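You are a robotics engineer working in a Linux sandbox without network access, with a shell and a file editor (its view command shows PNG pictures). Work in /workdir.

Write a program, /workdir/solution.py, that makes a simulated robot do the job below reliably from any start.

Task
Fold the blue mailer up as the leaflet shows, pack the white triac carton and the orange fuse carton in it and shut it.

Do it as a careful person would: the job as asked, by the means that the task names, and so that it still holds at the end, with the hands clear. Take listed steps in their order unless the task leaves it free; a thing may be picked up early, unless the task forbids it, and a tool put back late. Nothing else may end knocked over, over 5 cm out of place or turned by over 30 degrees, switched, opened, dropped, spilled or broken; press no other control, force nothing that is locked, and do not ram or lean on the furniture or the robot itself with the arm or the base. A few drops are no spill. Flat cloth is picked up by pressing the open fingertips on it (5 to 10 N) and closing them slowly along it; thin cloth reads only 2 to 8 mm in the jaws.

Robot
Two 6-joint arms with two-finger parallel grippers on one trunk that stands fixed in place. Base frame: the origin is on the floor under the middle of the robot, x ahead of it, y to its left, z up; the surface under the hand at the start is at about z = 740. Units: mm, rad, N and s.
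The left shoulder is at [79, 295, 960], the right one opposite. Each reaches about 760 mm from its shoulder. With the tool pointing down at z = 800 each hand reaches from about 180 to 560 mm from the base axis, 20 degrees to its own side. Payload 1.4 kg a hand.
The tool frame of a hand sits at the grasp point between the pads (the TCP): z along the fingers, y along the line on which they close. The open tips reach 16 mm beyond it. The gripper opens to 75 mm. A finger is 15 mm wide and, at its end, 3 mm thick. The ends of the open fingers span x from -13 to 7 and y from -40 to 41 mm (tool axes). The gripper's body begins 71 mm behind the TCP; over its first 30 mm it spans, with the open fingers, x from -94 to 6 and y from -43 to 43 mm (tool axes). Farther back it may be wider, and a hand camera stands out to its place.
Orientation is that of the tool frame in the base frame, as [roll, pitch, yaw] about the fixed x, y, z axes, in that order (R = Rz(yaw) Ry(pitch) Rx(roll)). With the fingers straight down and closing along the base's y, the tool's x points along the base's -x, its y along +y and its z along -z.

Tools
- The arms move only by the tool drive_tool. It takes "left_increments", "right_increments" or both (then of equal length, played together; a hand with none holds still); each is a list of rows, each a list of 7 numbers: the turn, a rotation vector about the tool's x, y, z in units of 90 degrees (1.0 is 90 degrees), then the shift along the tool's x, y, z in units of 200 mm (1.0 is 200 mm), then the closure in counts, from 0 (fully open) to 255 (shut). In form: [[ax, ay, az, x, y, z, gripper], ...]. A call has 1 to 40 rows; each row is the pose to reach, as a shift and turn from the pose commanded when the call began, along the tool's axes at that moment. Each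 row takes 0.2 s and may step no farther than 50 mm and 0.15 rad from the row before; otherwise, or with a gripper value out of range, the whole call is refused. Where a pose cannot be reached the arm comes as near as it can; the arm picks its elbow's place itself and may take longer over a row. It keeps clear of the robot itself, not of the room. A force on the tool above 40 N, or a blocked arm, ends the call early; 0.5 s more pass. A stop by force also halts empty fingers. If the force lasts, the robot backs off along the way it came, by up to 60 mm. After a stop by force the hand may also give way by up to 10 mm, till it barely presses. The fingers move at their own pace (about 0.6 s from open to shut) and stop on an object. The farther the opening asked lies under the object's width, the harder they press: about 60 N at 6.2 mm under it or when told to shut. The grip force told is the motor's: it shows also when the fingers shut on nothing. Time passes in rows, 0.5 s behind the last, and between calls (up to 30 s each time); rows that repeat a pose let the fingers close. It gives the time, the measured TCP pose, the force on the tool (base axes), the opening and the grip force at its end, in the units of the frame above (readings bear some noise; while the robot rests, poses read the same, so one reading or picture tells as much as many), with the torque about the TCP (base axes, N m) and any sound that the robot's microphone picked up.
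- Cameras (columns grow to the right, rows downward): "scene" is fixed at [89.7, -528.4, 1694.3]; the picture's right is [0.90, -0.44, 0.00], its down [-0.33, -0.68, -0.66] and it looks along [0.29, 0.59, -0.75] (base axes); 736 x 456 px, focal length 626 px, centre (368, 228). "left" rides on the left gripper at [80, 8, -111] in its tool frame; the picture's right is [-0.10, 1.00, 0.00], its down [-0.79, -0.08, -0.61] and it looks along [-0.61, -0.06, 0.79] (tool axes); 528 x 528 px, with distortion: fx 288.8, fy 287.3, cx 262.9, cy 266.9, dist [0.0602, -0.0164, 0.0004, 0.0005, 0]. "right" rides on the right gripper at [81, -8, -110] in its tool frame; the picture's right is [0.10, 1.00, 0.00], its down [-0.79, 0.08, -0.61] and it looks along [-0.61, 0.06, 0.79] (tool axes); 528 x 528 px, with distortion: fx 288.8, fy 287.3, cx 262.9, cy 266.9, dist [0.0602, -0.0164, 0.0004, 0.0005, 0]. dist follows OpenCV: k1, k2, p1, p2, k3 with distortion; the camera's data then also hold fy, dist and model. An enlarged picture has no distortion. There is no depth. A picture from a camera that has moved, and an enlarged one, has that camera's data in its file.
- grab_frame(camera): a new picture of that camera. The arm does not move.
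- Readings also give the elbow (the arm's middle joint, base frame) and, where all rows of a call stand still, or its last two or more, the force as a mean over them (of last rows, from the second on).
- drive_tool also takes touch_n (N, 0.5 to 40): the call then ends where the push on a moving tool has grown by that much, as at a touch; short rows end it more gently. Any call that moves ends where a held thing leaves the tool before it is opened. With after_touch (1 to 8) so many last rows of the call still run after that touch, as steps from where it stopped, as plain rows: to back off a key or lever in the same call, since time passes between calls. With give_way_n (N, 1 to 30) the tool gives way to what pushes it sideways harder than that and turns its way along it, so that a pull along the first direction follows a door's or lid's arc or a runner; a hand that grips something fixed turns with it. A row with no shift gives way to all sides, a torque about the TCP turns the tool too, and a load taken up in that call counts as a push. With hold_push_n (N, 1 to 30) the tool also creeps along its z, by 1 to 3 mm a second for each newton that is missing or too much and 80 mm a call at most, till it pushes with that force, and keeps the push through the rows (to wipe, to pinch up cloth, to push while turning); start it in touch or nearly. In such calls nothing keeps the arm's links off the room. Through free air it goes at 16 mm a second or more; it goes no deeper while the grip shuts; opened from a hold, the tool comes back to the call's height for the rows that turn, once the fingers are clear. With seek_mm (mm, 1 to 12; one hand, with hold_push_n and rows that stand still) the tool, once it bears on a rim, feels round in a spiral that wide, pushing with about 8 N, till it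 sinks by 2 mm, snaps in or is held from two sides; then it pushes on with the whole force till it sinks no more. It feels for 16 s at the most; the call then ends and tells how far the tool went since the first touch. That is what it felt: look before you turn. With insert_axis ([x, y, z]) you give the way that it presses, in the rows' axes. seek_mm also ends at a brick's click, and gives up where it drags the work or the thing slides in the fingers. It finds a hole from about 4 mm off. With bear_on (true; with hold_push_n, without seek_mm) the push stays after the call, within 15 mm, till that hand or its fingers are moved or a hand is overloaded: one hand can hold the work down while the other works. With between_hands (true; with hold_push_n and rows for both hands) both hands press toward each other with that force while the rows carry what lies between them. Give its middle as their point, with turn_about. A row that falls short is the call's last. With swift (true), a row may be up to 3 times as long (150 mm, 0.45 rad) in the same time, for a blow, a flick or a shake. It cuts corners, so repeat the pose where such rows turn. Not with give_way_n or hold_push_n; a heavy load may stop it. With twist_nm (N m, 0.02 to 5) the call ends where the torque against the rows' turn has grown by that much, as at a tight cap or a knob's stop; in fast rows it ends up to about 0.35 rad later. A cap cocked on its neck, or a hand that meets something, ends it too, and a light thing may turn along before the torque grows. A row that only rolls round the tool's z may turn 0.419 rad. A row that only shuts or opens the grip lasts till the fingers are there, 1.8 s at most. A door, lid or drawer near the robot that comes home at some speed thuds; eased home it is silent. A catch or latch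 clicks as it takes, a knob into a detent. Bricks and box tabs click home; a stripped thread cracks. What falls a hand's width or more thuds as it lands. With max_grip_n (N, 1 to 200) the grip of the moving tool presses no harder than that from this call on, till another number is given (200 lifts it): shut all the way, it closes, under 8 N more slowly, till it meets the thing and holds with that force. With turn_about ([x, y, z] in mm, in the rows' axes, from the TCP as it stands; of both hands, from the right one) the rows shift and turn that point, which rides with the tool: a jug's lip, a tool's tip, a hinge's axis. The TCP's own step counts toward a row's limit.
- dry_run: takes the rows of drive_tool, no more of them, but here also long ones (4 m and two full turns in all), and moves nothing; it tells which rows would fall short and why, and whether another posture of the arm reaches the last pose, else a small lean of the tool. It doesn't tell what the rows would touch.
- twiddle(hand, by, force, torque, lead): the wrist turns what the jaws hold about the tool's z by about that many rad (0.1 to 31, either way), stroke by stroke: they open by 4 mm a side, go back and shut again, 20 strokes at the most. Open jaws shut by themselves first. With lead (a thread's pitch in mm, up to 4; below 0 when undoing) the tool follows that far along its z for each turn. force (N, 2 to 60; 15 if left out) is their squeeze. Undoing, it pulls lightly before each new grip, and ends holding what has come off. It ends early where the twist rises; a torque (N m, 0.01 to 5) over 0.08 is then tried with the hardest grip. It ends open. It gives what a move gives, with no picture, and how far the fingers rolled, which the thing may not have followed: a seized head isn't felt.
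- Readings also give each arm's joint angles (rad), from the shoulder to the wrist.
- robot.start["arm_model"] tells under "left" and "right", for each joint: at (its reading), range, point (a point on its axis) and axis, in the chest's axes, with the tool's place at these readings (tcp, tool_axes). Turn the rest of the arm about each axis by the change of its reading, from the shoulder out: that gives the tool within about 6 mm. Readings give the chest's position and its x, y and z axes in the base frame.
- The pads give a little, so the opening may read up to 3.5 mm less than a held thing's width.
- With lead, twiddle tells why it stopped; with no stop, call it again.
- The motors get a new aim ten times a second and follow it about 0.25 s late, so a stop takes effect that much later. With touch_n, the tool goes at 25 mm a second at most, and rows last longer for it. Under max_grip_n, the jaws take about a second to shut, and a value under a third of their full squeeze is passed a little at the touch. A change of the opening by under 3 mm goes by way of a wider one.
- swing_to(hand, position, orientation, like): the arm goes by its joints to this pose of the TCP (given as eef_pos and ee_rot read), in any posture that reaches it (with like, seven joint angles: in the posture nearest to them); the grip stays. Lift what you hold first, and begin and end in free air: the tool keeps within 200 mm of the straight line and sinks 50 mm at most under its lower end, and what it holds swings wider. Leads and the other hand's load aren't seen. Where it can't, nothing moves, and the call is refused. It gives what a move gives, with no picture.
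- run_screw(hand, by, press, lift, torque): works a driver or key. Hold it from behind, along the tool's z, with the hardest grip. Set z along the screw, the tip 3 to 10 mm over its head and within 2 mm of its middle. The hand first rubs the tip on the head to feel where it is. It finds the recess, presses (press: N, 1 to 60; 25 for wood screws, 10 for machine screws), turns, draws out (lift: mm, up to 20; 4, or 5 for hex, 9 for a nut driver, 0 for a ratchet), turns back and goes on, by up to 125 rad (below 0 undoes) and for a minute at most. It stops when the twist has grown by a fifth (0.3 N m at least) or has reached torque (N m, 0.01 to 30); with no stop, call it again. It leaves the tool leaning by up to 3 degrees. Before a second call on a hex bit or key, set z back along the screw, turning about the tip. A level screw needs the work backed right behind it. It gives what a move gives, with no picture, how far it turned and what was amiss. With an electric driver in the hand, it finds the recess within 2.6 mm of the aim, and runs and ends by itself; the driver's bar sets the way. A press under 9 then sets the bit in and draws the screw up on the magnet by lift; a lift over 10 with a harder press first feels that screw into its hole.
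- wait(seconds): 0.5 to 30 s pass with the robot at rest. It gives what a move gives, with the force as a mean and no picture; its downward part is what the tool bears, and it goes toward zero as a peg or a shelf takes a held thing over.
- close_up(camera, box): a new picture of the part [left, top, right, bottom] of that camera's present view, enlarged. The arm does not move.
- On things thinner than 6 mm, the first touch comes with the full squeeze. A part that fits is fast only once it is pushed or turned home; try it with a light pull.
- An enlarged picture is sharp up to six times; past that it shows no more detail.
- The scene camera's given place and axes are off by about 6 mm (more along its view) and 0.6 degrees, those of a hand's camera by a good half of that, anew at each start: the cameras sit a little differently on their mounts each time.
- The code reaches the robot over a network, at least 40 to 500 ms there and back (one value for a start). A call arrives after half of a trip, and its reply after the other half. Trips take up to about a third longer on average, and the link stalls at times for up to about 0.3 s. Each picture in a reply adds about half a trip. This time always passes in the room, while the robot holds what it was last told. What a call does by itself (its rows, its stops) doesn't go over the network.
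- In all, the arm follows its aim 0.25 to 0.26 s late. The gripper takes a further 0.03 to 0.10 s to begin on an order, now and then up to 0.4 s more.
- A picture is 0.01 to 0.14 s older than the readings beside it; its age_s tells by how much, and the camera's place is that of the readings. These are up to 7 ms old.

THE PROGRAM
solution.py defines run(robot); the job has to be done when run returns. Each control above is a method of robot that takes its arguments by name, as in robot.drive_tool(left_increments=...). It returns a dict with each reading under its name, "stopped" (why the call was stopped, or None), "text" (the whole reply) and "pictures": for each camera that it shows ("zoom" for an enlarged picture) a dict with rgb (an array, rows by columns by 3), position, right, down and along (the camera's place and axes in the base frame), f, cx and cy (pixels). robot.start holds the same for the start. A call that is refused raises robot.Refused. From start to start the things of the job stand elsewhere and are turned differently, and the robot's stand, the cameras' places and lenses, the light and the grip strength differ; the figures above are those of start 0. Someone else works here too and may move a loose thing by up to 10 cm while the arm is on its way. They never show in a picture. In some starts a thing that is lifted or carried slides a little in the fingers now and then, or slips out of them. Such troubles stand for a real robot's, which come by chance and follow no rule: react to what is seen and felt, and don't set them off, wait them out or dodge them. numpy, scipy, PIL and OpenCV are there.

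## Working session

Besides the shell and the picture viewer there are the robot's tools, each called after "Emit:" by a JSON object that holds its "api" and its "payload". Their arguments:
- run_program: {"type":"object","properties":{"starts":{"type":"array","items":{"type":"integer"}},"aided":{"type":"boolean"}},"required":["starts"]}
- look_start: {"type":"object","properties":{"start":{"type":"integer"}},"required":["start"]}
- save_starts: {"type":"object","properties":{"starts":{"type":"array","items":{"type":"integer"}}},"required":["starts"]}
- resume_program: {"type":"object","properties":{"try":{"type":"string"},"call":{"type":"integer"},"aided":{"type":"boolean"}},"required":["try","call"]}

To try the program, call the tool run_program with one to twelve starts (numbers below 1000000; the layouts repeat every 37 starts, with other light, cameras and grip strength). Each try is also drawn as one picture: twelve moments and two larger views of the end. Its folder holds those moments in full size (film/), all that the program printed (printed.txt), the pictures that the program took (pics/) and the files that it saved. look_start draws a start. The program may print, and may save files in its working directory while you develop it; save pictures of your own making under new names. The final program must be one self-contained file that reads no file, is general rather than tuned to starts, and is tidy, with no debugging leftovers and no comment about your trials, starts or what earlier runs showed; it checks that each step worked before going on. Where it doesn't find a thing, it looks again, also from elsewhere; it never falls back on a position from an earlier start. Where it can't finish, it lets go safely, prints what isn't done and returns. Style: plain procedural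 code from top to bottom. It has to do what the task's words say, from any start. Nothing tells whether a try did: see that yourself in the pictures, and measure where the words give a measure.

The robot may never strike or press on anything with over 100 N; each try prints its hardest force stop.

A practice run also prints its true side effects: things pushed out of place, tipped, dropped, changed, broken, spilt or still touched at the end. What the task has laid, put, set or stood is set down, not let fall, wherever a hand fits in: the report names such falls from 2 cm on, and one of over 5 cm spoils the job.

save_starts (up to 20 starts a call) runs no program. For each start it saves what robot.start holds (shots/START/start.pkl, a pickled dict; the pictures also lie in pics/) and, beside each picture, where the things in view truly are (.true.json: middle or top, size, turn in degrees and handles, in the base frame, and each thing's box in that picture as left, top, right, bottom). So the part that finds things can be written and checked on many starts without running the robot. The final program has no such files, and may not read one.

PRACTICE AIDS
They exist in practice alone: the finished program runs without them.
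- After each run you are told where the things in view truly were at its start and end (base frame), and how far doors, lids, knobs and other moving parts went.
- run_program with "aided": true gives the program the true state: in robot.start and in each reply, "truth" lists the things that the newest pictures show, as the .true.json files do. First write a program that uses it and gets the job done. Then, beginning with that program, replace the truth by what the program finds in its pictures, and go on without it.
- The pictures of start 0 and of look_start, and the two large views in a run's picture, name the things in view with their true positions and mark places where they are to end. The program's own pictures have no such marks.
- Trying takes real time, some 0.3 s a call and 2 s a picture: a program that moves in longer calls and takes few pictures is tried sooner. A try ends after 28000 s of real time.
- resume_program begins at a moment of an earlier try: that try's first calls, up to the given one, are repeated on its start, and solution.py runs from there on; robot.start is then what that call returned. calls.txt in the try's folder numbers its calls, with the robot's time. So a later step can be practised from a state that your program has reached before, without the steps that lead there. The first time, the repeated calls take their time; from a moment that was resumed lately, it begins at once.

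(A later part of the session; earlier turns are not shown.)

```bash
cd /workdir; for s in 0 3 8; do echo == $s; grep "MEASURE\|EAR\|SAVED\|NOTE" runs/053_start$s/log.txt | cut -c1-150; done; for s in 0 3; do echo == $s; grep -A60 "SAVED earsleft" runs/053_start$s/log.txt | grep "fold_side\|lock_side\|NOTE" | cut -c1-150 | sed 's/^[a-z_]*:[0-9]* //' | head -32; done
```

```text
== 0
SAVED laid call 189 t 348.0
  MEASURE #214 r True moved [5.3 2.7 0.6] {'front': 78} err [-2.6  2.3 -0.4]
SAVED front call 215 t 428.3
  MEASURE #230 r True moved [-1.5  2.   0.6] {'back': 86} err [-1.6  2.9 -0.9]
SAVED walls call 231 t 487.8
  MEASURE #252 r True moved [ 1.4 -0.9 -0.4] {} err [-1.8  3.2 -1.2]
  EAR right back 90 86.6
  EAR right front 85 84.4
SAVED earsright call 253 t 537.7
   NOTE #271 ['stopped in row 2 (right hand): the held thing left the tool; the commanded pose is now the measured one']
   NOTE #276 ['heard: click, click']
  MEASURE #283 l True moved [ 0.6 -4.5  0.7] {} err [ 1.7  1.7 -0.5]
SAVED side call 284 t 592.3
  MEASURE #297 l True moved [16.6 -4.8 -1.9] {} err [ 4.6  2.4 -0.4]
  EAR left back 80 75.4
  EAR left front 15 21.8
  MEASURE #306 l True moved [-2.9  0.6  1. ] {} err [ 4.   2.4 -0.3]
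  EAR left back 75 75.4
  EAR left front 90 90.3
SAVED earsleft call 307 t 648.1
   NOTE #324 ['stopped in row 2 (left hand): the held thing left the tool; the commanded pose is now the measured one']
   NOTE #326 ['stopped in row 2 (left hand): the held thing left the tool; the commanded pose is now the measured one']
== 3
SAVED laid call 232 t 451.6
  MEASURE #257 r True moved [4.  0.3 0.8] {'front': 80} err [-1.2  1.  -0.2]
SAVED front call 258 t 534.2
  MEASURE #273 r True moved [-0.9  4.1  0.7] {'back': 86} err [-0.3  1.2 -0.5]
SAVED walls call 274 t 594.9
  MEASURE #295 r True moved [ 0.9  0.1 -0.1] {} err [-1.4  2.2 -0.6]
  EAR right back 85 85.5
  EAR right front 85 82.7
SAVED earsright call 296 t 646.7
   NOTE #319 ['heard: click, click']
  MEASURE #325 l True moved [ 4.4 -5.1  0.6] {} err [3.7 1.4 0. ]
SAVED side call 326 t 702.0
  MEASURE #339 l True moved [ 8.8 -6.2 -0.7] {} err [5.  1.2 0.3]
  EAR left back 85 83.4
  EAR left front 85 89.4
SAVED earsleft call 340 t 736.8
   NOTE #357 ['stopped in row 2 (left hand): the held thing left the tool; the commanded pose is now the measured one']
== 8
   NOTE #49 ['stopped in row 8 (right hand): the force on the tool passed its limit at 40 N (the readings are from after the stop); the commanded pose
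SAVED laid call 330 t 780.4
  MEASURE #355 r False moved [0. 0. 0.] {'front': 0} err [-1.  1. -0.]
  MEASURE #357 r False moved [0. 0. 0.] {'front': 0} err [-1.  1. -0.]
  MEASURE #359 r False moved [0. 0. 0.] {'front': 0} err [-1.  1. -0.]
== 0
#314 l [-76  -7 103] off [  1  -7 -10] F [ 1 -1  4] g29.5 LbackE=89 Linner=5 Louter=89 Ltop=6
#315 l [-162  -12   57] off [ -3 -12  -8] F [0 1 4] g23.6 LbackE=81 Linner=1 Louter=41 Ltop=1
#316 l [-213  -14   55] off [ -1 -14  -8] F [1 2 3] g29.5 
#317 l [-123   -9   91] off [  1  -9 -10] F [ 0 -1  6] g66.4 LbackE=90 Linner=5 Louter=90 Ltop=6
#318 l [-94 -13  81] off [  1 -13 -15] F [ 3 -1  3] g66.4 Linner=12 Ltop=48
#319 l [-81 -12  57] off [ -6 -12 -13] F [1 1 0] g66.4 Ltop=97
#320 l [-82 -14  39] off [ -8 -14 -15] F [ 0  1 -1] g62.5 Linner=31
#321 l [-75 -18  25] off [ -2 -18 -15] F [0 1 0] g54.5 Linner=37
#322 l [-80 -16  18] off [ -2 -16 -12] F [0 1 1] g39.6 Linner=52
#323 l [-84 -15  16] off [  0 -15 -10] F [0 2 0] g28.1 Linner=62
   NOTE #324 ['stopped in row 2 (left hand): the held thing left the tool; the commanded pose is now the measured one']
#325 l [-89 -13  18] off [ -1 -13  -8] F [0 1 0] g16.6 Linner=98 Ltop=74
   NOTE #326 ['stopped in row 2 (left hand): the held thing left the tool; the commanded pose is now the measured one']
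#327 l [-92   0  28] off [-2 -3  0] F [ 0  1 -1] g14.2 blue[411, 122, 743, -91, 2] Linner=104 Ltop=71
#328 l [-93   0  28] off [-3 -3  0] F [ 0  1 -1] g8.5 Linner=113 Ltop=67
#329 l [-93   0  28] off [-3 -3  0] F [ 0  1 -1] g8.5 
#330 l [-93  -2  26] off [-3 -5 -2] F [  0   1 -10] g8.5 
#331 l [-94  -5  24] off [-4 -8 -4] F [  0   1 -17] g8.5 
#332 l [-94  -9  21] off [ -4 -12  -7] F [  0  -1 -24] g8.5 
#333 l [-92   0  24] off [-2 -3  8] F [  1   7 -11] g8.5 blue[409, 121, 742, -91, 0]
#334 l [-92   3  29] off [-2  0  1] F [ 0  1 -1] g13.5 Linner=107 Ltop=70
#335 l [-92   3  29] off [-2  0  1] F [ 0  1 -1] g8.5 Linner=112
#336 l [-92   3  29] off [-2  0  1] F [ 0  1 -1] g8.5 
#337 l [-93   1  27] off [-3 -2 -1] F [  0   0 -10] g8.5 
#338 l [-92  -2  25] off [-2 -5 -3] F [  0   0 -17] g8.5 
#339 l [-93  -6  22] off [-3 -9 -6] F [  0  -1 -23] g8.5 
#340 l [-93   3  27] off [-3  0 11] F [  1   7 -12] g8.5 
#341 l [-93   1  26] off [-3 -2 -2] F [ 0 -1  3] g13.5 Linner=107
#342 l [-93   1  26] off [-3 -2 -2] F [ 0 -1  3] g8.5 Linner=110
#343 l [-93   1  26] off [-3 -2 -2] F [ 0 -1  3] g8.5 
#344 l [-92  -1  24] off [-2 -4 -4] F [ 0 -2 -6] g8.5 
#345 l [-93  -3  22] off [-3 -6 -6] F [  0  -2 -14] g8.5 
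== 3
#347 l [-74  -1 114] off [ 3 -1  0] F [1 0 0] g30.2 blue[418, 110, 744, -90, 2] LbackE=89 Linner=7 Louter=85 Ltop=10
#348 l [-160   -2   65] off [ 0 -2  0] F [0 0 0] g24.2 LbackE=83 Linner=2 Louter=40 Ltop=4
#349 l [-209   -6   60] off [ 3 -6 -3] F [ 0 -1  1] g30.2 blue[418, 112, 744, -90, 2]
#350 l [-121   -3  100] off [ 3 -3  0] F [ 1  1 -1] g66.0 LbackE=90 Linner=4 Louter=90 Ltop=7
#351 l [-89  -8  89] off [ 6 -8 -7] F [ 2 -1 -1] g65.8 Linner=13 Ltop=40
#352 l [-77  -7  66] off [-3 -7 -5] F [ 0  0 -1] g65.8 Ltop=85
#353 l [-79  -8  47] off [-5 -8 -6] F [-1  0 -2] g61.9 Linner=20 Ltop=98
#354 l [-73  -7  36] off [ 0 -7 -4] F [-1  0 -1] g54.1 blue[416, 114, 744, -89, 2] Linner=28
#355 l [-77  -4  27] off [ 1 -4 -3] F [-1  0  0] g40.0 Linner=44
#356 l [-83  -4  25] off [ 1 -4 -1] F [ 0  1 -1] g30.4 Linner=57
   NOTE #357 ['stopped in row 2 (left hand): the held thing left the tool; the commanded pose is now the measured one']
#358 l [-88  -3  26] off [ 0 -3  0] F [-1  1 -1] g16.1 blue[416, 112, 743, -89, 2] Linner=96 Ltop=75
#359 l [-90  -2  28] off [ 0 -5  0] F [ 0  2 -2] g14.6 Linner=99 Ltop=73
#360 l [-92  -2  28] off [-2 -5  0] F [ 1  3 -3] g8.6 blue[418, 113, 744, -90, 2] Linner=113 Ltop=67
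#361 l [-92  -2  28] off [-2 -5  0] F [ 1  3 -3] g8.6 
#362 l [-93  -6  25] off [-3 -9 -3] F [  0   2 -12] g8.6 blue[415, 114, 743, -89, 2]
#363 l [-92  -9  22] off [ -2 -12  -6] F [  0   2 -20] g8.6 
#364 l [-93 -13  19] off [ -3 -16  -9] F [  0   1 -26] g8.6 
#365 l [-92  -4  23] off [-2 -7  7] F [  1   8 -13] g8.6 blue[414, 114, 742, -90, 0]
#366 l [-91   1  27] off [-1 -2 -1] F [0 1 0] g14.0 Linner=103 Ltop=71
#367 l [-91   1  27] off [-1 -2 -1] F [0 1 0] g8.6 Linner=111 Ltop=69
#368 l [-91   1  27] off [-1 -2 -1] F [0 1 0] g8.6 
#369 l [-92  -2  24] off [-2 -5 -4] F [ 0  0 -9] g8.6 
#370 l [-93  -4  22] off [-3 -7 -6] F [  0   0 -16] g8.6 
#371 l [-94  -8  19] off [ -4 -11  -9] F [  0  -2 -22] g8.6 
#372 l [-92   0  24] off [-2 -3  8] F [  1   7 -11] g8.6 
#373 l [-91   2  28] off [-1 -1  0] F [ 0  1 -1] g13.8 Linner=107
#374 l [-92   2  28] off [-2 -1  0] F [ 0  1 -1] g8.6 Linner=111
#375 l [-92   2  28] off [-2 -1  0] F [ 0  1 -1] g8.6 
#376 l [-92   0  26] off [-2 -3 -2] F [  0   1 -10] g8.6 
#377 l [-92  -3  24] off [-2 -6 -4] F [  0   0 -18] g8.6 
#378 l [-92  -7  21] off [ -2 -10  -7] F [  0  -1 -24] g8.6 blue[412, 115, 742, -89, 0]
```

```bash
cd /workdir; grep -B4 -A48 "NOTE #271" runs/053_start0/log.txt | cut -c1-150 | sed 's/^\([a-z_]*\):[0-9]* /\1 /' | grep -v "stand_by\|EAR\|view_box" | awk 'NR<10 || /leave_floor|draw_back|scoop|MEAS/ || NR%3==0'; echo; grep -A32 "SAVED laid" runs/053_start8/log.txt | cut -c1-150| sed 's/^\([a-z_]*\):[0-9]* /\1 /'
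```

```text
fold_side #267 r [72 -4 33] off [-1 -4 -7] F [1 0 0] g54.5 Rinner=27
fold_side #268 r [78 -3 28] off [ 0 -3 -2] F [0 0 0] g42.3 Rinner=41
fold_side #269 r [83 -2 26] off [-1 -2  0] F [ 0  0 -1] g27.7 Rinner=56
fold_side #270 r [88 -2 27] off [ 0 -2  1] F [0 0 0] g17.6 Rinner=87 Rtop=80
   NOTE #271 ['stopped in row 2 (right hand): the held thing left the tool; the commanded pose is now the measured one']
lock_side #272 r [90 -1 28] off [ 0 -4  0] F [0 1 1] g14.0 Rinner=100 Rtop=73
lock_side #273 r [93 -1 28] off [ 3 -4  0] F [0 1 0] g8.6 back=86 Rinner=111 Rtop=69
lock_side #274 r [93 -1 28] off [ 3 -4  0] F [0 1 0] g9.0 
lock_side #275 r [93 -2 26] off [ 3 -5 -2] F [ 0  1 -9] g9.0 
lock_side #277 r [96 -8 10] off [  6 -11 -18] F [  2  -1 -20] g9.5 Rinner=98 Rtop=82
draw_back #280 l [-163  -18   85] off [  0 -11  -9] F [-1 -1  9] g0.0 
  MEASURE #283 l True moved [ 0.6 -4.5  0.7] {} err [ 1.7  1.7 -0.5]
fold_ear #285 l [-171   97   37] off [ -4  -7 -10] F [1 1 3] g0.0 
fold_ear #288 l [-120   12   16] off [-5 -9 -8] F [1 2 2] g0.0 LbackE=76
fold_ear #291 l [-122 -104   17] off [  0 -14  -5] F [0 1 3] g0.0 
fold_ear #294 l [-151  -30   65] off [-1 -9 -5] F [0 1 3] g0.0 
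  MEASURE #297 l True moved [16.6 -4.8 -1.9] {} err [ 4.6  2.4 -0.4]
fold_ear #300 l [-121 -106   14] off [  0 -15  -8] F [-1  0  4] g0.0 
fold_ear #303 l [-152  -30   61] off [ -3 -10  -9] F [1 1 2] g0.0 
  MEASURE #306 l True moved [-2.9  0.6  1. ] {} err [ 4.   2.4 -0.3]
scoop #308 l [-212  -17   59] off [-1 -8 -6] F [1 1 4] g59.8 
scoop #309 l [-209  -21    5] off [ -3 -11  -5] F [1 1 3] g59.8 
scoop #310 l [-199  -21    2] off [ -7 -11   0] F [ 5  1 -3] g59.4 
scoop #311 l [-194  -22    5] off [ -3 -13  -6] F [5 2 2] g59.9 
scoop #312 l [-194  -21    9] off [ -3 -12  -2] F [ 5  3 -1] g59.9 

SAVED laid call 330 t 780.4
scoop #331 r [  73 -111   59] off [ 2 -2 -6] F [ 1 -1  3] g59.8 
scoop #332 r [  74 -105    6] off [ 3 -2 -5] F [ 0 -1  3] g59.8 
scoop #333 r [ 75 -91   2] off [ 3 -3 -1] F [ 0  5 -1] g60.2 
scoop #334 r [ 76 -86   5] off [ 4  3 -6] F [0 4 4] g60.2 
scoop #335 r [ 75 -85  10] off [ 4  4 -2] F [0 4 2] g60.2 blue[377, 116, 744, -89, 2] back=2
scoop #336 r [ 70 -87  27] off [ 3 -4 -9] F [2 0 5] g60.2 blue[377, 116, 745, -89, 4] back=4
fold_front #337 r [ 65  -3 126] off [-1 -7 -7] F [ 4 -1  4] g59.8 blue[399, 116, 786, -89, 52] back=52 front=5 Louter=3 Router=2
fold_front #338 r [ 64 -10 124] off [ 2 -2 -9] F [ 3 -2  2] g2.2 blue[405, 116, 790, -89, 59] back=59 front=11
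fold_front #339 r [ 64 -57  72] off [ 2  1 -7] F [ 5 -3  2] g2.2 blue[382, 116, 765, -89, 24] back=24 front=44
draw_back #340 l [ 6 88 29] off [-4 -4 -5] F [ 0 -1  3] g0.0 
fold_front #341 l [-78  48  69] off [-3 -2 -1] F [0 0 4] g0.0 
fold_front #342 r [ 65 -62  29] off [ 3  0 -5] F [ 3 -2  2] g2.2 blue[377, 116, 743, -89, 1] back=4 front=78 Louter=1 Router=1
press_down #343 l [-73  30  14] off [-7  0 -2] F [ 1 -1  2] g0.0 
press_down #344 l [-76  25   2] off [-10  -5  -2] F [  1   0 -24] g0.0 
fold_front #345 r [ 65 -33  23] off [ 3 -4  3] F [-1  1 -3] g2.6 blue[378, 115, 745, -89, 4] back=7 front=142 LfrontE=-16 RfrontE=-9
fold_front #346 r [ 65 -32  22] off [ 3 -4  2] F [-2  1 -5] g2.6 
fold_front #347 r [ 66 -32  20] off [ 4 -3  1] F [-2  1 -7] g2.6 LfrontE=-18
fold_front #349 r [ 65 -57  28] off [ 3  0 -6] F [ 1 -1  0] g2.2 blue[376, 115, 742, -89, 0] back=4 front=90 LfrontE=-9 RfrontE=-1
fold_front #350 r [ 65 -58  28] off [ 3 -1 -7] F [ 2 -1  2] g40.3 front=86
fold_front #351 r [101 -58 101] off [ 2 -1 -7] F [ 2 -1  3] g40.3 
fold_front #352 l [-74  15  -2] off [ -8 -15  -6] F [  2   1 -26] g0.0 
view_box #353 r [102 -58 104] off [ 3 -1 -6] F [ 2 -1  2] g40.3 
view_box #354 r [103 -70 178] off [ 1  0 -5] F [ 1 -1  2] g74.9 lid=-5
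  MEASURE #355 r False moved [0. 0. 0.] {'front': 0} err [-1.  1. -0.]
view_box #356 r [137 -35 212] off [ 2 -2 -6] F [ 1 -1  4] g74.9 
  MEASURE #357 r False moved [0. 0. 0.] {'front': 0} err [-1.  1. -0.]
view_box #358 r [ 92 -86 242] off [ 1 -2 -5] F [ 1 -1  3] g74.9 
  MEASURE #359 r False moved [0. 0. 0.] {'front': 0} err [-1.  1. -0.]
Not done: fold the mailer, pack the cartons, shut the lid (the mailer was lost from sight).
let_go #360 l [-71  25   6] off [-5 -5  3] F [ 2  0 -1] g0.0 
let_go #361 l [-70  33  10] off [-4  3  6] F [ 2  0 -1] g19.8 blue[376, 112, 742, -88, 1]
let_go #362 l [-69  27 130] off [-3 -3  0] F [ 0 -2  4] g19.8 blue[376, 112, 750, -88, 8] back=10 lid=-2
```

```bash
cd /workdir; for s in 8 11; do echo == $s; grep "drag_blank\|press_along\|blue\[" runs/053_start$s/log.txt | cut -c1-170 | sed 's/^\([a-z_]*\):[0-9]* /\1 /' | head -24; done; grep -B3 -A2 "NOTE #49" runs/053_start8/log.txt | cut -c1-200
```

```text
== 8
rest #1 r [ 540 -142  163] off [ 0 -1 -1] F [0 0 0] g74.9 blue[296, 40, 741, -97, 0] orange[291, -244, 749, 77, 0] white[394, -252, 749, -95, 0]
drag_blank #45 l [-118    8   50] off [-3 -2 -4] F [ 0 -1  3] g0.0 
drag_blank #46 r [117  10  53] off [ 2  0 -1] F [0 0 1] g0.0 
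drag_blank #47 l [-116    9   13] off [-1 -1 -1] F [ 0  1 -1] g0.0 r [117   9  14] off [ 2 -1  0] F [ 0  0 -1] g0.0 
drag_blank #48 l [-118    3    5] off [-3 -7  1] F [  3   4 -16] g0.0 r [123   3   4] off [ 8 -7  0] F [ -4   3 -16] g0.0 
press_along #49 l [-120    7    7] off [0 0 0] F [ 0  0 -1] g0.0 r [120   6   5] off [0 0 0] F [0 0 1] g0.0 blue[299, 42, 741, -97, 0]
press_along #50 l [-199   41    6] off [ 12 -16  -1] F [-2  1 -7] g0.0 r [70 51  3] off [ 43 -44  -3] F [ -5   5 -16] g0.0 blue[338, 84, 741, -95, 0]
press_along #51 l [-214   52    6] off [  8 -22  -1] F [-1  2 -9] g0.0 r [52 71  2] off [ 67 -68  -4] F [ -7   7 -17] g0.0 blue[354, 97, 741, -93, 0]
press_along #52 l [-222   59    6] off [ -3 -20  -1] F [  2   3 -10] g0.0 r [40 91  1] off [ 80 -73  -4] F [ -9   8 -16] g0.0 blue[369, 105, 741, -91, 0]
press_along #53 l [-221   60    6] off [-13 -17  -1] F [  4   3 -11] g0.0 r [36 95  1] off [ 88 -72  -4] F [ -9   7 -16] g0.0 blue[372, 106, 741, -90, 0]
drag_blank #54 l [-224   57   48] off [-3 -3  1] F [ 1 -1  5] g0.0 r [38 95 38] off [ 2  0 -7] F [ 1 -1  3] g0.0 
drag_blank #103 l [-119    5   54] off [-4 -5  0] F [1 0 1] g0.0 
drag_blank #104 r [119   8  48] off [ 4 -2 -6] F [ 1 -2  4] g0.0 
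drag_blank #105 l [-119    8   15] off [-4 -2  1] F [ 1 -1  1] g0.0 r [118   9   8] off [ 3 -1 -6] F [ 1 -2  4] g0.0 
drag_blank #106 l [-120    1    5] off [-5 -9  1] F [  2   2 -11] g0.0 r [119   6   4] off [ 4 -4  0] F [-1  1 -9] g0.0 
press_along #107 l [-122    1    5] off [ 10 -13   1] F [-2  1 -8] g0.0 r [118   6   3] off [ 21 -15  -1] F [ -5   4 -15] g0.0 
press_along #108 l [-136    6    5] off [ 12 -12   1] F [-2  1 -7] g0.0 r [107  14   3] off [ 27 -19  -1] F [ -6   5 -17] g0.0 blue[378, 115, 741, -90, 0]
press_along #109 l [-138    6    5] off [ 12 -10   2] F [-2  0 -7] g0.0 r [107  14   2] off [ 33 -22  -1] F [ -7   6 -18] g0.0 
press_along #110 l [-139    6    5] off [10 -9  1] F [-2  1 -8] g0.0 r [107  14   2] off [ 38 -25  -2] F [ -8   6 -19] g0.0 
press_along #111 l [-140    6    5] off [ 8 -7  2] F [-2  0 -8] g0.0 r [107  14   2] off [ 44 -28  -2] F [ -8   6 -20] g0.0 
drag_blank #112 l [-143    6   46] off [-3  0  2] F [1 0 1] g0.0 r [109  13  37] off [ 2 -1 -6] F [ 1 -1  3] g0.0 
drag_blank #162 l [-120    7   54] off [-5 -3  1] F [1 0 1] g0.0 
drag_blank #163 r [118   7  49] off [ 3 -3 -5] F [ 1 -1  2] g0.0 
drag_blank #164 l [-119    7   15] off [-4 -3  1] F [ 1 -1  1] g0.0 r [116   7   9] off [ 1 -3 -5] F [ 1 -1  3] g0.0 
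== 11
rest #1 r [ 540 -143  164] off [ 0 -2  0] F [0 0 1] g75.0 blue[490, 36, 741, -123, 0] orange[621, -211, 749, -34, 0] white[525, -308, 749, 157, 0]
drag_blank #86 l [-113    7   53] off [ 2 -3 -1] F [0 0 0] g0.0 
drag_blank #87 r [119  11  52] off [ 4  1 -1] F [0 0 0] g0.0 
drag_blank #88 l [-113    9   14] off [ 2 -1  0] F [ 0 -1  1] g0.0 r [118   9  13] off [ 3 -1 -1] F [0 0 0] g0.0 
drag_blank #89 l [-112    4    3] off [ 3 -6 -1] F [ 0  0 -7] g0.0 r [122   7   5] off [ 7 -3  1] F [-2  0 -9] g0.0 
press_along #90 l [-111 -159    4] off [-1  6  0] F [ 0 -2 -4] g0.0 r [ 88 -19   5] off [ 9 17  1] F [-2 -3 -8] g0.0 blue[447, 90, 741, -102, 0]
press_along #91 l [-109 -174    4] off [-3  3  0] F [ 0 -1 -6] g0.0 r [ 84 -31   5] off [ 7 25  1] F [-1 -4 -7] g0.0 blue[438, 99, 741, -100, 0]
press_along #92 l [-109 -174    4] off [-5  0  0] F [ 1  0 -8] g0.0 r [ 84 -40   5] off [ 4 23  1] F [ 0 -4 -5] g0.0 
press_along #93 l [-109 -174    4] off [-7 -2  0] F [ 1  1 -9] g0.0 r [ 83 -42   4] off [ 1 20  1] F [ 1 -4 -5] g0.0 
press_along #94 l [-109 -173    4] off [-8 -4  0] F [  1   2 -10] g0.0 r [ 84 -43   4] off [-2 16  1] F [ 2 -3 -4] g0.0 
drag_blank #95 l [-109 -173   44] off [-1  1  0] F [0 0 2] g0.0 r [ 85 -42  44] off [1 0 0] F [0 0 0] g0.0 blue[435, 99, 742, -101, 0]
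drag_blank #145 l [-115    8   54] off [ 0 -2  0] F [0 0 1] g0.0 
drag_blank #146 r [117   8  51] off [ 2 -2 -3] F [1 0 2] g0.0 
drag_blank #147 l [-115    9   14] off [ 0 -1  0] F [ 0 -1  1] g0.0 r [116   8  11] off [ 1 -2 -3] F [0 0 1] g0.0 
drag_blank #148 l [-115    2    4] off [ 0 -8  0] F [ 1  1 -8] g0.0 r [119   5   4] off [ 4 -5  0] F [-1  1 -9] g0.0 
press_along #149 l [-117  -39    4] off [-2  8  0] F [ 0 -2 -4] g0.0 r [116   3   4] off [7 4 0] F [-1 -1 -7] g0.0 blue[427, 103, 741, -97, 0]
press_along #150 l [-116  -57    4] off [-2  7  0] F [ 0 -2 -4] g0.0 r [114   1   4] off [ 8 11  0] F [-1 -2 -6] g0.0 blue[421, 105, 741, -95, 0]
press_along #151 l [-116  -57    4] off [-2  6  0] F [ 0 -2 -4] g0.0 r [114   0   4] off [ 8 16  0] F [ 0 -3 -4] g0.0 
press_along #152 l [-116  -57    4] off [-3  4  0] F [ 0 -1 -5] g0.0 r [113  -5   4] off [ 8 17  0] F [ 0 -4 -4] g0.0 
drag_blank #153 l [-114  -56   44] off [1 1 0] F [0 0 1] g0.0 r [112  -6  44] off [-2 -1  0] F [ 0  0 -1] g0.0 
drag_blank #204 l [-115    9   53] off [ 0 -1 -1] F [0 0 0] g0.0 
drag_blank #205 r [115   8  55] off [ 0 -2  1] F [ 0  0 -1] g0.0 
drag_blank #206 l [-116    8   14] off [-1 -2  0] F [0 0 0] g0.0 r [114   8  16] off [-1 -2  2] F [ 0  1 -1] g0.0 
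drag_blank #207 l [-116    1    4] off [-1 -9  0] F [ 1  2 -9] g0.0 r [119   3   4] off [ 4 -7  0] F [ -1   1 -10] g0.0 
drag_blank:1051 #46 r [117  10  53] off [ 2  0 -1] F [0 0 1] g0.0 
drag_blank:1052 #47 l [-116    9   13] off [-1 -1 -1] F [ 0  1 -1] g0.0 r [117   9  14] off [ 2 -1  0] F [ 0  0 -1] g0.0 
drag_blank:1053 #48 l [-118    3    5] off [-3 -7  1] F [  3   4 -16] g0.0 r [123   3   4] off [ 8 -7  0] F [ -4   3 -16] g0.0 
   NOTE #49 ['stopped in row 8 (right hand): the force on the tool passed its limit at 40 N (the readings are from after the stop); the commanded pose is now the me']
press_along:1062 #49 l [-120    7    7] off [0 0 0] F [ 0  0 -1] g0.0 r [120   6   5] off [0 0 0] F [0 0 1] g0.0 blue[299, 42, 741, -97, 0]
press_along:1062 #50 l [-199   41    6] off [ 12 -16  -1] F [-2  1 -7] g0.0 r [70 51  3] off [ 43 -44  -3] F [ -5   5 -16] g0.0 blue[338, 84, 741, -95, 0]
```

```bash
cd /workdir; ls; ls src dev; wc -l src/*.py; cat src/a_geo.py src/b_mot.py
```

```text
build.sh
dev
last.sh
mont.py
pics
runs
shots
solution.py
src
start0
dev:
base0.py
cal.pkl
cal0.py
cal2.pkl
check.py
dbg.py
dry.py
dry2.py
exp.py
exp_scoop.py
fing.pkl
flat.py
geo.py
kin0.py
layouts.pkl
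lib0.py
mot.py
mv0.py
rect.py
shots.py
sides0.py
sub.py
t1.py
t10.py
t11.py
t2.py
t3.py
t4.py
t5.py
t6.py
t7.py
t8.py
t9.py
track.py
vis.py
walls0.py

src:
a_geo.py
b_mot.py
c_vis.py
d_table.py
e_lay.py
f_box.py
g_fold.py
h_shut.py
i_run.py
z_dbg.py
z_exp.py
  256 src/a_geo.py
  205 src/b_mot.py
  275 src/c_vis.py
  110 src/d_table.py
  249 src/e_lay.py
  139 src/f_box.py
  351 src/g_fold.py
  194 src/h_shut.py
   28 src/i_run.py
   90 src/z_dbg.py
   10 src/z_exp.py
 1907 total
"""Folds the blue mailer, packs the two cartons in it and shuts it.

The flat blank serves as a target for calibrating both arms. From then on every motion is planned in the mailer's
frame, and the hand cameras measure the mailer's place and fold angles after each step. Units: mm, degrees, N.
"""
from functools import partial

import cv2
import numpy as np
from scipy.optimize import least_squares
from scipy.spatial.transform import Rotation as Rot

HANDS = ("left", "right")
OUT = {"left": -1.0, "right": 1.0}  # each hand's side of the mailer
TABLE = 740.0
UP = np.array([0, 0, 1.0])
NO_FORCE = (0, 0, 0)

state = {}


# ------------------------------------------------------------------------------------------------ frames
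def sin(deg):
    return np.sin(np.radians(deg))


def cos(deg):
    return np.cos(np.radians(deg))


def unit(v):
    v = np.asarray(v, float)
    return v / np.linalg.norm(v, axis=-1, keepdims=True)


def turn(axis, deg):
    return cv2.Rodrigues(np.asarray(axis, float) * np.radians(deg))[0]


def rx(deg):
    return turn((1, 0, 0), deg)


def ry(deg):
    return turn((0, 1, 0), deg)


def rz(deg):
    return turn((0, 0, 1), deg)


def rotvec(R):
    return Rot.from_matrix(R).as_rotvec()


def frame(p=(0, 0, 0), R=np.eye(3)):
    T = np.eye(4)
    T[:3, :3], T[:3, 3] = R, p
    return T


def inv(T):
    return frame(-T[:3, :3].T @ T[:3, 3], T[:3, :3].T)


def at(T, points):
    return np.asarray(points, float) @ T[:3, :3].T + T[:3, 3]


def about(point, axis, deg):
    R = turn(axis, deg)
    return frame(np.asarray(point, float) - R @ point, R)


def twist(v):
    """The motion by a shift and a rotation vector (rad)."""
    return frame(v[:3], cv2.Rodrigues(np.asarray(v[3:6], float))[0])


def axes(z, toward_x):
    """The rotation with this z axis and its x axis as near as can be to the given direction."""
    z = unit(z)
    x = unit(np.asarray(toward_x, float) - z * np.dot(toward_x, z))
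    return np.array([x, np.cross(z, x), z]).T


def planar(v):
    """The frame of a thing on the table from its x, y and heading."""
    return frame((v[0], v[1], TABLE), rz(v[2]))


def planar_values(T):
    return np.array([T[0, 3], T[1, 3], np.degrees(np.arctan2(T[1, 0], T[0, 0]))])


def along_edges(corners, step, closed=True):
    """Evenly spread points on a polyline, with the direction of the line at each."""
    corners = np.array(corners, float)
    points, ways = [], []
    for a, b in list(zip(corners, np.roll(corners, -1, 0)))[:None if closed else -1]:
        n = int(np.linalg.norm(b - a) / step + 0.3)
        points += [a + (b - a) * (k + 0.5) / n for k in range(n)]
        ways += [unit(b - a) for _ in range(n)]
    return np.array(points), np.array(ways)


# ------------------------------------------------------------------------------------------------ the arms
# Joints: base yaw, shoulder, elbow, wrist pitch, wrist yaw, roll (rad); all zero with the upper arm upright,
# the forearm level and the fingers straight down.
FOOT = {"left": np.array([60, 300, 960.0]), "right": np.array([60, -300, 960.0])}
JOINT_LOW = np.array([-2.5, -1.53, -1.53, -3.10, -1.53, -2.05])
JOINT_HIGH = np.array([2.5, 2.05, 1.48, -0.036, 1.53, 2.05])
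JOINT_POINT = np.array([[0, 0, 0], [20, 0, 0], [20, 0, 264], [265, 0, 324], [265, 0, 250], [265, 0, 250.0]])
JOINT_AXIS = np.array([[0, 0, 1], [0, 1, 0], [0, 1, 0], [0, 1, 0], [1, 0, 0], [0, 0, 1.0]])
DOWN = np.diag([-1.0, 1.0, -1.0])
TOOL_AT_ZERO = frame((221, 0, 83.7), DOWN)
TIP = np.array([1.5, 0, 16.0])

# A finger's edges, from its tip back. The straight edge (tool x = 7) is on the camera's side.
FINGER_EDGES = ([(7, 0, 16), (7, 0, -63)], [(7, 1.8, 16), (7, 7, -13), (7, 23.3, -52), (7, 23.3, -63)],
                [(-4, 0, 16), (-43, 2, -25), (-72, 2, -45)], [(-4, 1.8, 16), (-12, 7, -13), (-30, 23, -52)])
FINGER = np.vstack([np.vstack([along_edges(edge, 2.5, False)[0], edge]) for edge in FINGER_EDGES])


def other(hand):
    return HANDS[hand == "left"]


def fingers(gap):
    """Points on the edges of either finger, in the tool frame."""
    return [(FINGER + (0, gap / 2, 0)) * (1, s, 1) for s in (-1, 1)]


def link_frames(hand, q):
    frames = [frame(FOOT[hand])]
    for point, axis, angle in zip(JOINT_POINT, JOINT_AXIS, q):
        frames.append(frames[-1] @ about(point, axis, np.degrees(angle)))
    return frames[1:]


def forward(hand, q):
    return link_frames(hand, q)[-1] @ TOOL_AT_ZERO


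def joints_for(hand, T):
    """Joint angles for a tool pose, and their least margin to the limits, which is negative out of reach."""
    wrist = at(T, (-44, 0, -166.3)) - FOOT[hand]
    yaw = np.arctan2(wrist[1], wrist[0])
    R = rz(-np.degrees(yaw)) @ T[:3, :3] @ DOWN
    pitch, lean = np.arctan2(R[0, 2], R[2, 2]), -np.arcsin(np.clip(R[1, 2], -1, 1))
    roll = (ry(np.degrees(pitch)) @ rx(np.degrees(lean))).T @ R
    r, z = np.hypot(wrist[0], wrist[1]) + 74 * np.sin(pitch) - 20, wrist[2] + 74 * np.cos(pitch)
    upper, fore, span = 264, np.hypot(245, 60), np.hypot(r, z)
    bend = np.arccos(np.clip((span ** 2 - upper ** 2 - fore ** 2) / (2 * upper * fore), -1, 1))
    shoulder = np.arctan2(r, z) - np.arctan2(fore * np.sin(bend), upper + fore * np.cos(bend))
    elbow = bend - np.arctan2(245, 60)
    q = np.array([yaw, shoulder, elbow, pitch - shoulder - elbow, lean, np.arctan2(roll[1, 0], roll[0, 0])])
    return q, min(np.min(q - JOINT_LOW), np.min(JOINT_HIGH - q), (upper + fore - 4 - span) / 100)


def levers(hand, q):
    """How the fingertips move with each joint (m/rad)."""
    frames = link_frames(hand, q)
    tip = at(frames[-1] @ TOOL_AT_ZERO, TIP)
    return np.array([np.cross(T[:3, :3] @ axis, tip - at(T, point))
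                     for T, point, axis in zip(frames, JOINT_POINT, JOINT_AXIS)]) / 1000


# ------------------------------------------------------------------------------------------------ the mailer
# Mailer frame: origin on the table under the middle of the floor panel, x to the right, y toward the lid.
CARD = 2.9


def mirrored(half):
    return half + [(-x, y) for x, y in half[::-1]]


def make_panels():
    """name: (parent, point on the hinge, hinge axis, outline), all as the blank lies flat."""
    panels = {
        "floor": (None, None, None, mirrored([(93.3, -56.5), (93.3, 56.5)])),
        "front": ("floor", (0, -56.5), (-1, 0, 0), mirrored(
            [(0, -106.8), (5.5, -108.2), (9.5, -112.2), (11, -117.6), (90.2, -117.6), (90.2, -56.5)])[:-1]),
        "back": ("floor", (0, 56.5), (1, 0, 0), mirrored([(90.2, 56.5), (90.2, 118.4)])),
        "lid": ("back", (0, 118.4), (1, 0, 0), mirrored([(82.3, 118.4), (82.3, 228.4)])),
        "flap": ("lid", (0, 228.4), (1, 0, 0), mirrored(
            [(77.6, 228.4), (77.6, 260), (76.2, 269), (71, 276.3), (63.5, 281.2), (54.5, 283)])),
    }
    ear = [(90, 59.7), (138, 59.7), (142.6, 64.1), (142.6, 99.6), (117.4, 113.6), (90, 116)]
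    for side, s in (("left", -1), ("right", 1)):
        for name, parent, hinge, outline in (
            ("front ear", "front", 90, [(x, -y) for x, y in ear[::-1]]),
            ("back ear", "back", 90, ear),
            ("outer", "floor", 93.3, [(93.3, -57.7), (154.6, -57.7), (154.6, 57.7), (93.3, 57.7)]),
            ("top", side + " outer", 154.2, [(154.6, -53.9), (161.2, -53.7), (161.2, 53.7), (154.6, 53.9)]),
            ("inner", side + " top", 161.2, [(161.2, -53.7), (220.2, -50.7), (220.2, -40.6), (223.4, -38.8),
                                             (223.4, -20.8), (220.2, -19), (220.2, 19), (223.4, 20.8),
                                             (223.4, 38.8), (220.2, 40.6), (220.2, 50.7), (161.2, 53.7)]),
            ("wing", "lid", 81.6, [(82.3, 120.4), (90.5, 122.1), (99.2, 125.8), (108, 132.3), (116.7, 141),
                                   (125.5, 152.5), (134.2, 167), (134.2, 202.7), (82.3, 220.7)]),
        ):
            panels[side + " " + name] = (parent, (s * hinge, 0), (0, -s, 0), [(s * x, y) for x, y in outline[::s]])
    return panels


PANELS = make_panels()
SLOTS = [[(s * 84.7, t * 18), (s * 89.2, t * 18), (s * 89.2, t * 41.7), (s * 84.7, t * 41.7)]
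         for s in (-1, 1) for t in (-1, 1)]


def panel_frames(angles):
    """Where each panel is, as the motion from its flat place, for the given fold angles."""
    frames = {"floor": np.eye(4)}
    for name, (parent, point, axis, _) in PANELS.items():
        if parent:
            frames[name] = frames[parent] @ about(np.array([*point, CARD / 2]), axis, angles.get(name, 0.0))
    return frames


def make_panel_map():
    """The flat blank at 4 pixels a mm; each pixel holds its panel's number, counted from 1."""
    image = np.zeros((2000, 2000), np.uint8)
    shapes = [(k + 1, panel[3]) for k, panel in enumerate(PANELS.values())] + [(0, slot) for slot in SLOTS]
    for number, outline in shapes:
        cv2.fillPoly(image, [np.round((np.array(outline) + (250, 170)) * 4).astype(np.int32)], number)
    return image


PANEL_MAP = make_panel_map()
PANEL_NUMBER = {name: k + 1 for k, name in enumerate(PANELS)}


def panel_at(points):
    """The number of the panel at each point of the flat blank, 0 beside it."""
    pixels = np.clip(np.round((np.asarray(points)[..., :2] + (250, 170)) * 4), 0, 1999).astype(int)
    return PANEL_MAP[pixels[..., 1], pixels[..., 0]]


def make_rims():
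    """name: points on the panel's edges, their outward normals, and how wide the flat blank is open beyond each."""
    rims = {}
    for name, panel in PANELS.items():
        outlines = [panel[3]] + (SLOTS if name == "floor" else [])
        points, ways = (np.vstack(part) for part in zip(*(along_edges(outline, 4.5) for outline in outlines)))
        points, normals = np.c_[points, 0 * points[:, 0]], np.c_[ways[:, 1], -ways[:, 0], 0 * ways[:, 0]]
        normals[panel_at(points + 1.2 * normals) == PANEL_NUMBER[name]] *= -1
        beyond = np.array([panel_at(points + d * normals) == 0 for d in (1.2, 2.5, 3.6)])
        rims[name] = points, normals, np.cumprod(beyond, axis=0).sum(0) * 1.2
    return rims


RIMS = make_rims()
BLANK_POINTS = np.vstack([points[clear > 3] for points, _, clear in RIMS.values()]) + CARD * UP
BLANK_NORMALS = np.vstack([normals[clear > 3] for _, normals, clear in RIMS.values()])


# ------------------------------------------------------------------------------------------------ read and true poses
# An arm's errors: shift and tilt of its foot, six joint offsets, then shift and turn of its camera.
ERROR_MEAN = np.array([0, 0, 0, 0, -0.8, 0, 0, 0, 0, 0, 0, 0, 0, 0, 0, 0, 0.0])
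ERROR_SPREAD = np.array([7, 2, 2, 0.4, 0.7, 1.0, 0.6, 0.5, 2, 1.5, 2, 3, 3, 3, 0.35, 0.35, 0.35])
LINK_WEIGHTS = ((1, (20, 0, 132), 15.0), (2, (150, 0, 324), 10.0), (3, (265, 0, 290), 5.0), (5, (265, 0, 190), 9.0))
SAG = np.radians([0, 0.04, 0.04, 0.28, 0.1, 0])  # for each N m, unseen by the motors
SLACK = np.radians([0, 0.02, 0, 0.15, 0.12, 0])
WIND_UP = np.radians([0.13, 0.03, 0.01, 0.02, 0.05, 0.04])  # lag of a link behind its motor
STICTION = np.radians([0.28, 0.68, 0.52, 0.4, 0.41, 0.4])  # lag of a motor behind its command
STIFFNESS = np.array([80, 80, 80, 11, 11, 11.0])  # N m/rad


def read_pose(hand):
    reply = state["reply"]
    return frame(reply[hand + "_eef_pos"], Rot.from_euler("xyz", reply[hand + "_ee_rot"]).as_matrix())


def read_gap(hand):
    return state["reply"][hand + "_finger_gap"]


def droop(hand, q):
    """How far each joint bends under the arm's weight."""
    frames = link_frames(hand, q)
    torque = np.zeros(6)
    for i in range(1, 5):
        point, axis = at(frames[i], JOINT_POINT[i]), frames[i][:3, :3] @ JOINT_AXIS[i]
        for link, centre, weight in LINK_WEIGHTS:
            if link >= i:
                arm = at(frames[link], centre) - point
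                torque[i] += weight * (axis[1] * arm[0] - axis[0] * arm[1]) / 1000
    return SAG * torque + SLACK * np.tanh(torque / 0.1)


def foot_error(hand, error):
    return frame(FOOT[hand] + error[:3], rx(error[3]) @ ry(error[4])) @ frame(-FOOT[hand])


def bent_joints(hand):
    q = joints_for(hand, read_pose(hand))[0]
    return q + droop(hand, q) - WIND_UP * state["way"][hand]


def bent_pose(hand, q, error):
    return foot_error(hand, error) @ forward(hand, q + np.radians(error[5:11]))


def true_pose(hand):
    return bent_pose(hand, bent_joints(hand), state["error"][hand])


def true_mount(hand, error):
    """The hand camera's pose in the tool frame."""
    return frame(error[11:14]) @ state["mount"][hand] @ twist(np.r_[0, 0, 0, np.radians(error[14:17])])


def motor_joints(hand, T):
    """The joint readings at which the tool truly has the pose T, and their margin to the limits."""
    error = state["error"][hand]
    q, margin = joints_for(hand, inv(foot_error(hand, error)) @ T)
    q = q - np.radians(error[5:11]) - droop(hand, q)
    return q, min(margin, np.min(q - JOINT_LOW), np.min(JOINT_HIGH - q))


def reachable(hand, T, margin=0.03):
    return motor_joints(hand, T)[1] > margin


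def within_reach(hand, T):
    """The pose, leaned about the fingertips by as little as it takes for the arm to reach it."""
    for _ in range(15):
        if reachable(hand, T):
            return T
        T = max((about(at(T, TIP), axis, 2) @ T for axis in np.vstack([np.eye(3), -np.eye(3)])),
                key=lambda leaned: motor_joints(hand, leaned)[1])
    raise RuntimeError("the %s hand cannot reach %s" % (hand, np.round(T[:3, 3])))


# ------------------------------------------------------------------------------------------------ moving
def between(A, B, t):
    """The pose part of the way from A to B, with the fingertips on a straight line."""
    R = A[:3, :3] @ cv2.Rodrigues(t * rotvec(A[:3, :3].T @ B[:3, :3]))[0]
    return frame((1 - t) * at(A, TIP) + t * at(B, TIP) - R @ TIP, R)


def rows_needed(A, B, step, turn_step):
    return int(np.ceil(max(np.linalg.norm(at(B, TIP) - at(A, TIP)) / step,
                           np.linalg.norm(rotvec(A[:3, :3].T @ B[:3, :3])) / turn_step, 0.5)))


def increment(start, T, gap):
    step = inv(start) @ T
    return [*(rotvec(step[:3, :3]) / (np.pi / 2)).tolist(), *(step[:3, 3] / 200).tolist(),
            float(np.clip(255 * (1 - gap / 75), 0, 255))]


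def send(commands, **options):
    """Plays a list of (commanded pose, opening) for each hand that moves. Tells whether it got to the end."""
    rows = {hand: [(state["command"][hand], state["gap"][hand])] for hand in commands}
    for k in range(max(len(stops) for stops in commands.values())):
        steps = {hand: (rows[hand][-1][0], *stops[min(k, len(stops) - 1)]) for hand, stops in commands.items()}
        n = max(rows_needed(A, B, 42, 0.14) for A, B, _ in steps.values())
        for hand, (A, B, gap) in steps.items():
            rows[hand] += [(between(A, B, (i + 1) / n), gap) for i in range(n)]
    total = max(len(stops) for stops in rows.values())
    for first in range(1, total, 40):
        call = {}
        for hand in commands:
            part = rows[hand][first:first + 40]
            call[hand + "_increments"] = [increment(state["command"][hand], T, gap) for T, gap in part]
            state["command"][hand], state["gap"][hand] = part[-1]
        reply = state["reply"] = state["robot"].drive_tool(**call, **options)
        state["clicks"] += reply["text"].count("click")
        if reply["stopped"] and "left the tool" in reply["stopped"]:
            # Card that shifts between the fingers ends a call and slackens both arms: take up the load and go on.
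            done = min(first - 1 + int(reply["stopped"].split("row ")[1].split()[0]), total - 1)
            rest = {}
            for hand in HANDS:
                stops = rows[hand][done:] if hand in commands else [(state["command"][hand], state["gap"][hand])]
                state["command"][hand] = read_pose(hand)
                rest[hand] = [(between(read_pose(hand), stops[0][0], t), stops[0][1]) for t in (0.25, 0.5, 0.75)] + stops
            return send(rest, **options)
        if reply["stopped"] or "short by" in reply["text"]:
            for hand in HANDS if reply["stopped"] else [h for h in commands if h + " hand out of" in reply["text"]]:
                state["command"][hand], state["aim"][hand] = read_pose(hand), true_pose(hand)
                state["force"][hand] = np.zeros(3)
            return False
    return True


def move(paths, speed=150, dwell=1):
    """Takes the hands through lists of true poses at about `speed` mm/s. A pose may come in a tuple with the force
    (mailer frame) that the fingertips are to exert there, and after that the opening."""
    commands = {}
    for hand, stops in paths.items():
        rows, T, force, gap = [], state["aim"][hand], state["force"][hand], state["gap"][hand]
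        for stop in stops:
            goal, push, opening = (*stop, gap)[:3] if isinstance(stop, tuple) else (stop, NO_FORCE, gap)
            goal, push = within_reach(hand, goal), state["mailer"][:3, :3] @ push
            n = max(rows_needed(T, goal, speed * 0.2, min(0.12, speed * 0.002)),
                    int(np.linalg.norm(push - force) / 4), int(abs(opening - gap) / (speed * 0.2)))
            notches = max(1, int(abs(opening - gap) / 4))
            rows += [(between(T, goal, t), force + t * (push - force),
                      gap + round(t * notches) / notches * (opening - gap)) for t in np.arange(1, n + 1) / n]
            T, force, gap = goal, push, opening
        last, way, commands[hand] = motor_joints(hand, state["aim"][hand])[0], state["way"][hand], []
        for T, force, gap in rows + rows[-1:] * dwell:
            q = motor_joints(hand, T)[0]
            way = np.clip(way + (q - last) / np.radians(0.12), -1, 1)
            lead = way * (STICTION + WIND_UP) + levers(hand, q) @ force / STIFFNESS
            commands[hand].append((forward(hand, q + lead), gap))
            last = q
        state["aim"][hand], state["force"][hand], state["way"][hand] = T, force, way
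    return send(commands)


def go(hand, *stops, speed=150, dwell=1, gap=None):
    """Moves one hand; with `gap` its fingers go to that opening as it sets out."""
    if gap is not None:
        state["gap"][hand] = gap
    return move({hand: stops}, speed, dwell)


def travel(hand, T, speed=200, dwell=2, gap=None):
    """Takes the fingertips straight to a pose while the hand turns the way that its joints allow."""
    A = state["aim"][hand]
    first, last = joints_for(hand, A)[0], joints_for(hand, within_reach(hand, T))[0]
    n = rows_needed(A, T, 120, 0.5) + int(abs(last[5] - first[5]))
    stops = []
    for t in np.arange(1, n) / n:
        R = forward(hand, first + t * (last - first))[:3, :3]
        stops.append(frame((1 - t) * at(A, TIP) + t * at(T, TIP) - R @ TIP, R))
    return go(hand, *stops, T, speed=speed, dwell=dwell, gap=gap)


def grip(hand, gap, rows=4, **options):
    return send({hand: [(state["command"][hand], gap)] * rows}, **options)


def pose(tip, R, point=TIP):
    """The tool pose with this orientation that puts a point of the tool at `tip`, both in the mailer's frame."""
    return state["mailer"] @ frame(np.asarray(tip, float) - R @ point, R)


def tool(tip, lean=(0, 0), edge=0):
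    """A pose whose hand leans toward the mailer's x and y, with its straight edge facing front (0) or right (90)."""
    return pose(tip, axes((*-np.tan(np.radians(lean)), -1), (sin(edge), -cos(edge), 0)))


def shifted(T, v):
    return frame(state["mailer"][:3, :3] @ v) @ T


def above(T, height):
    return frame(height * UP) @ T


def backed_off(T, distance):
    return T @ frame((0, 0, -distance))


def in_mailer(hand):
    return inv(state["mailer"]) @ true_pose(hand)
```

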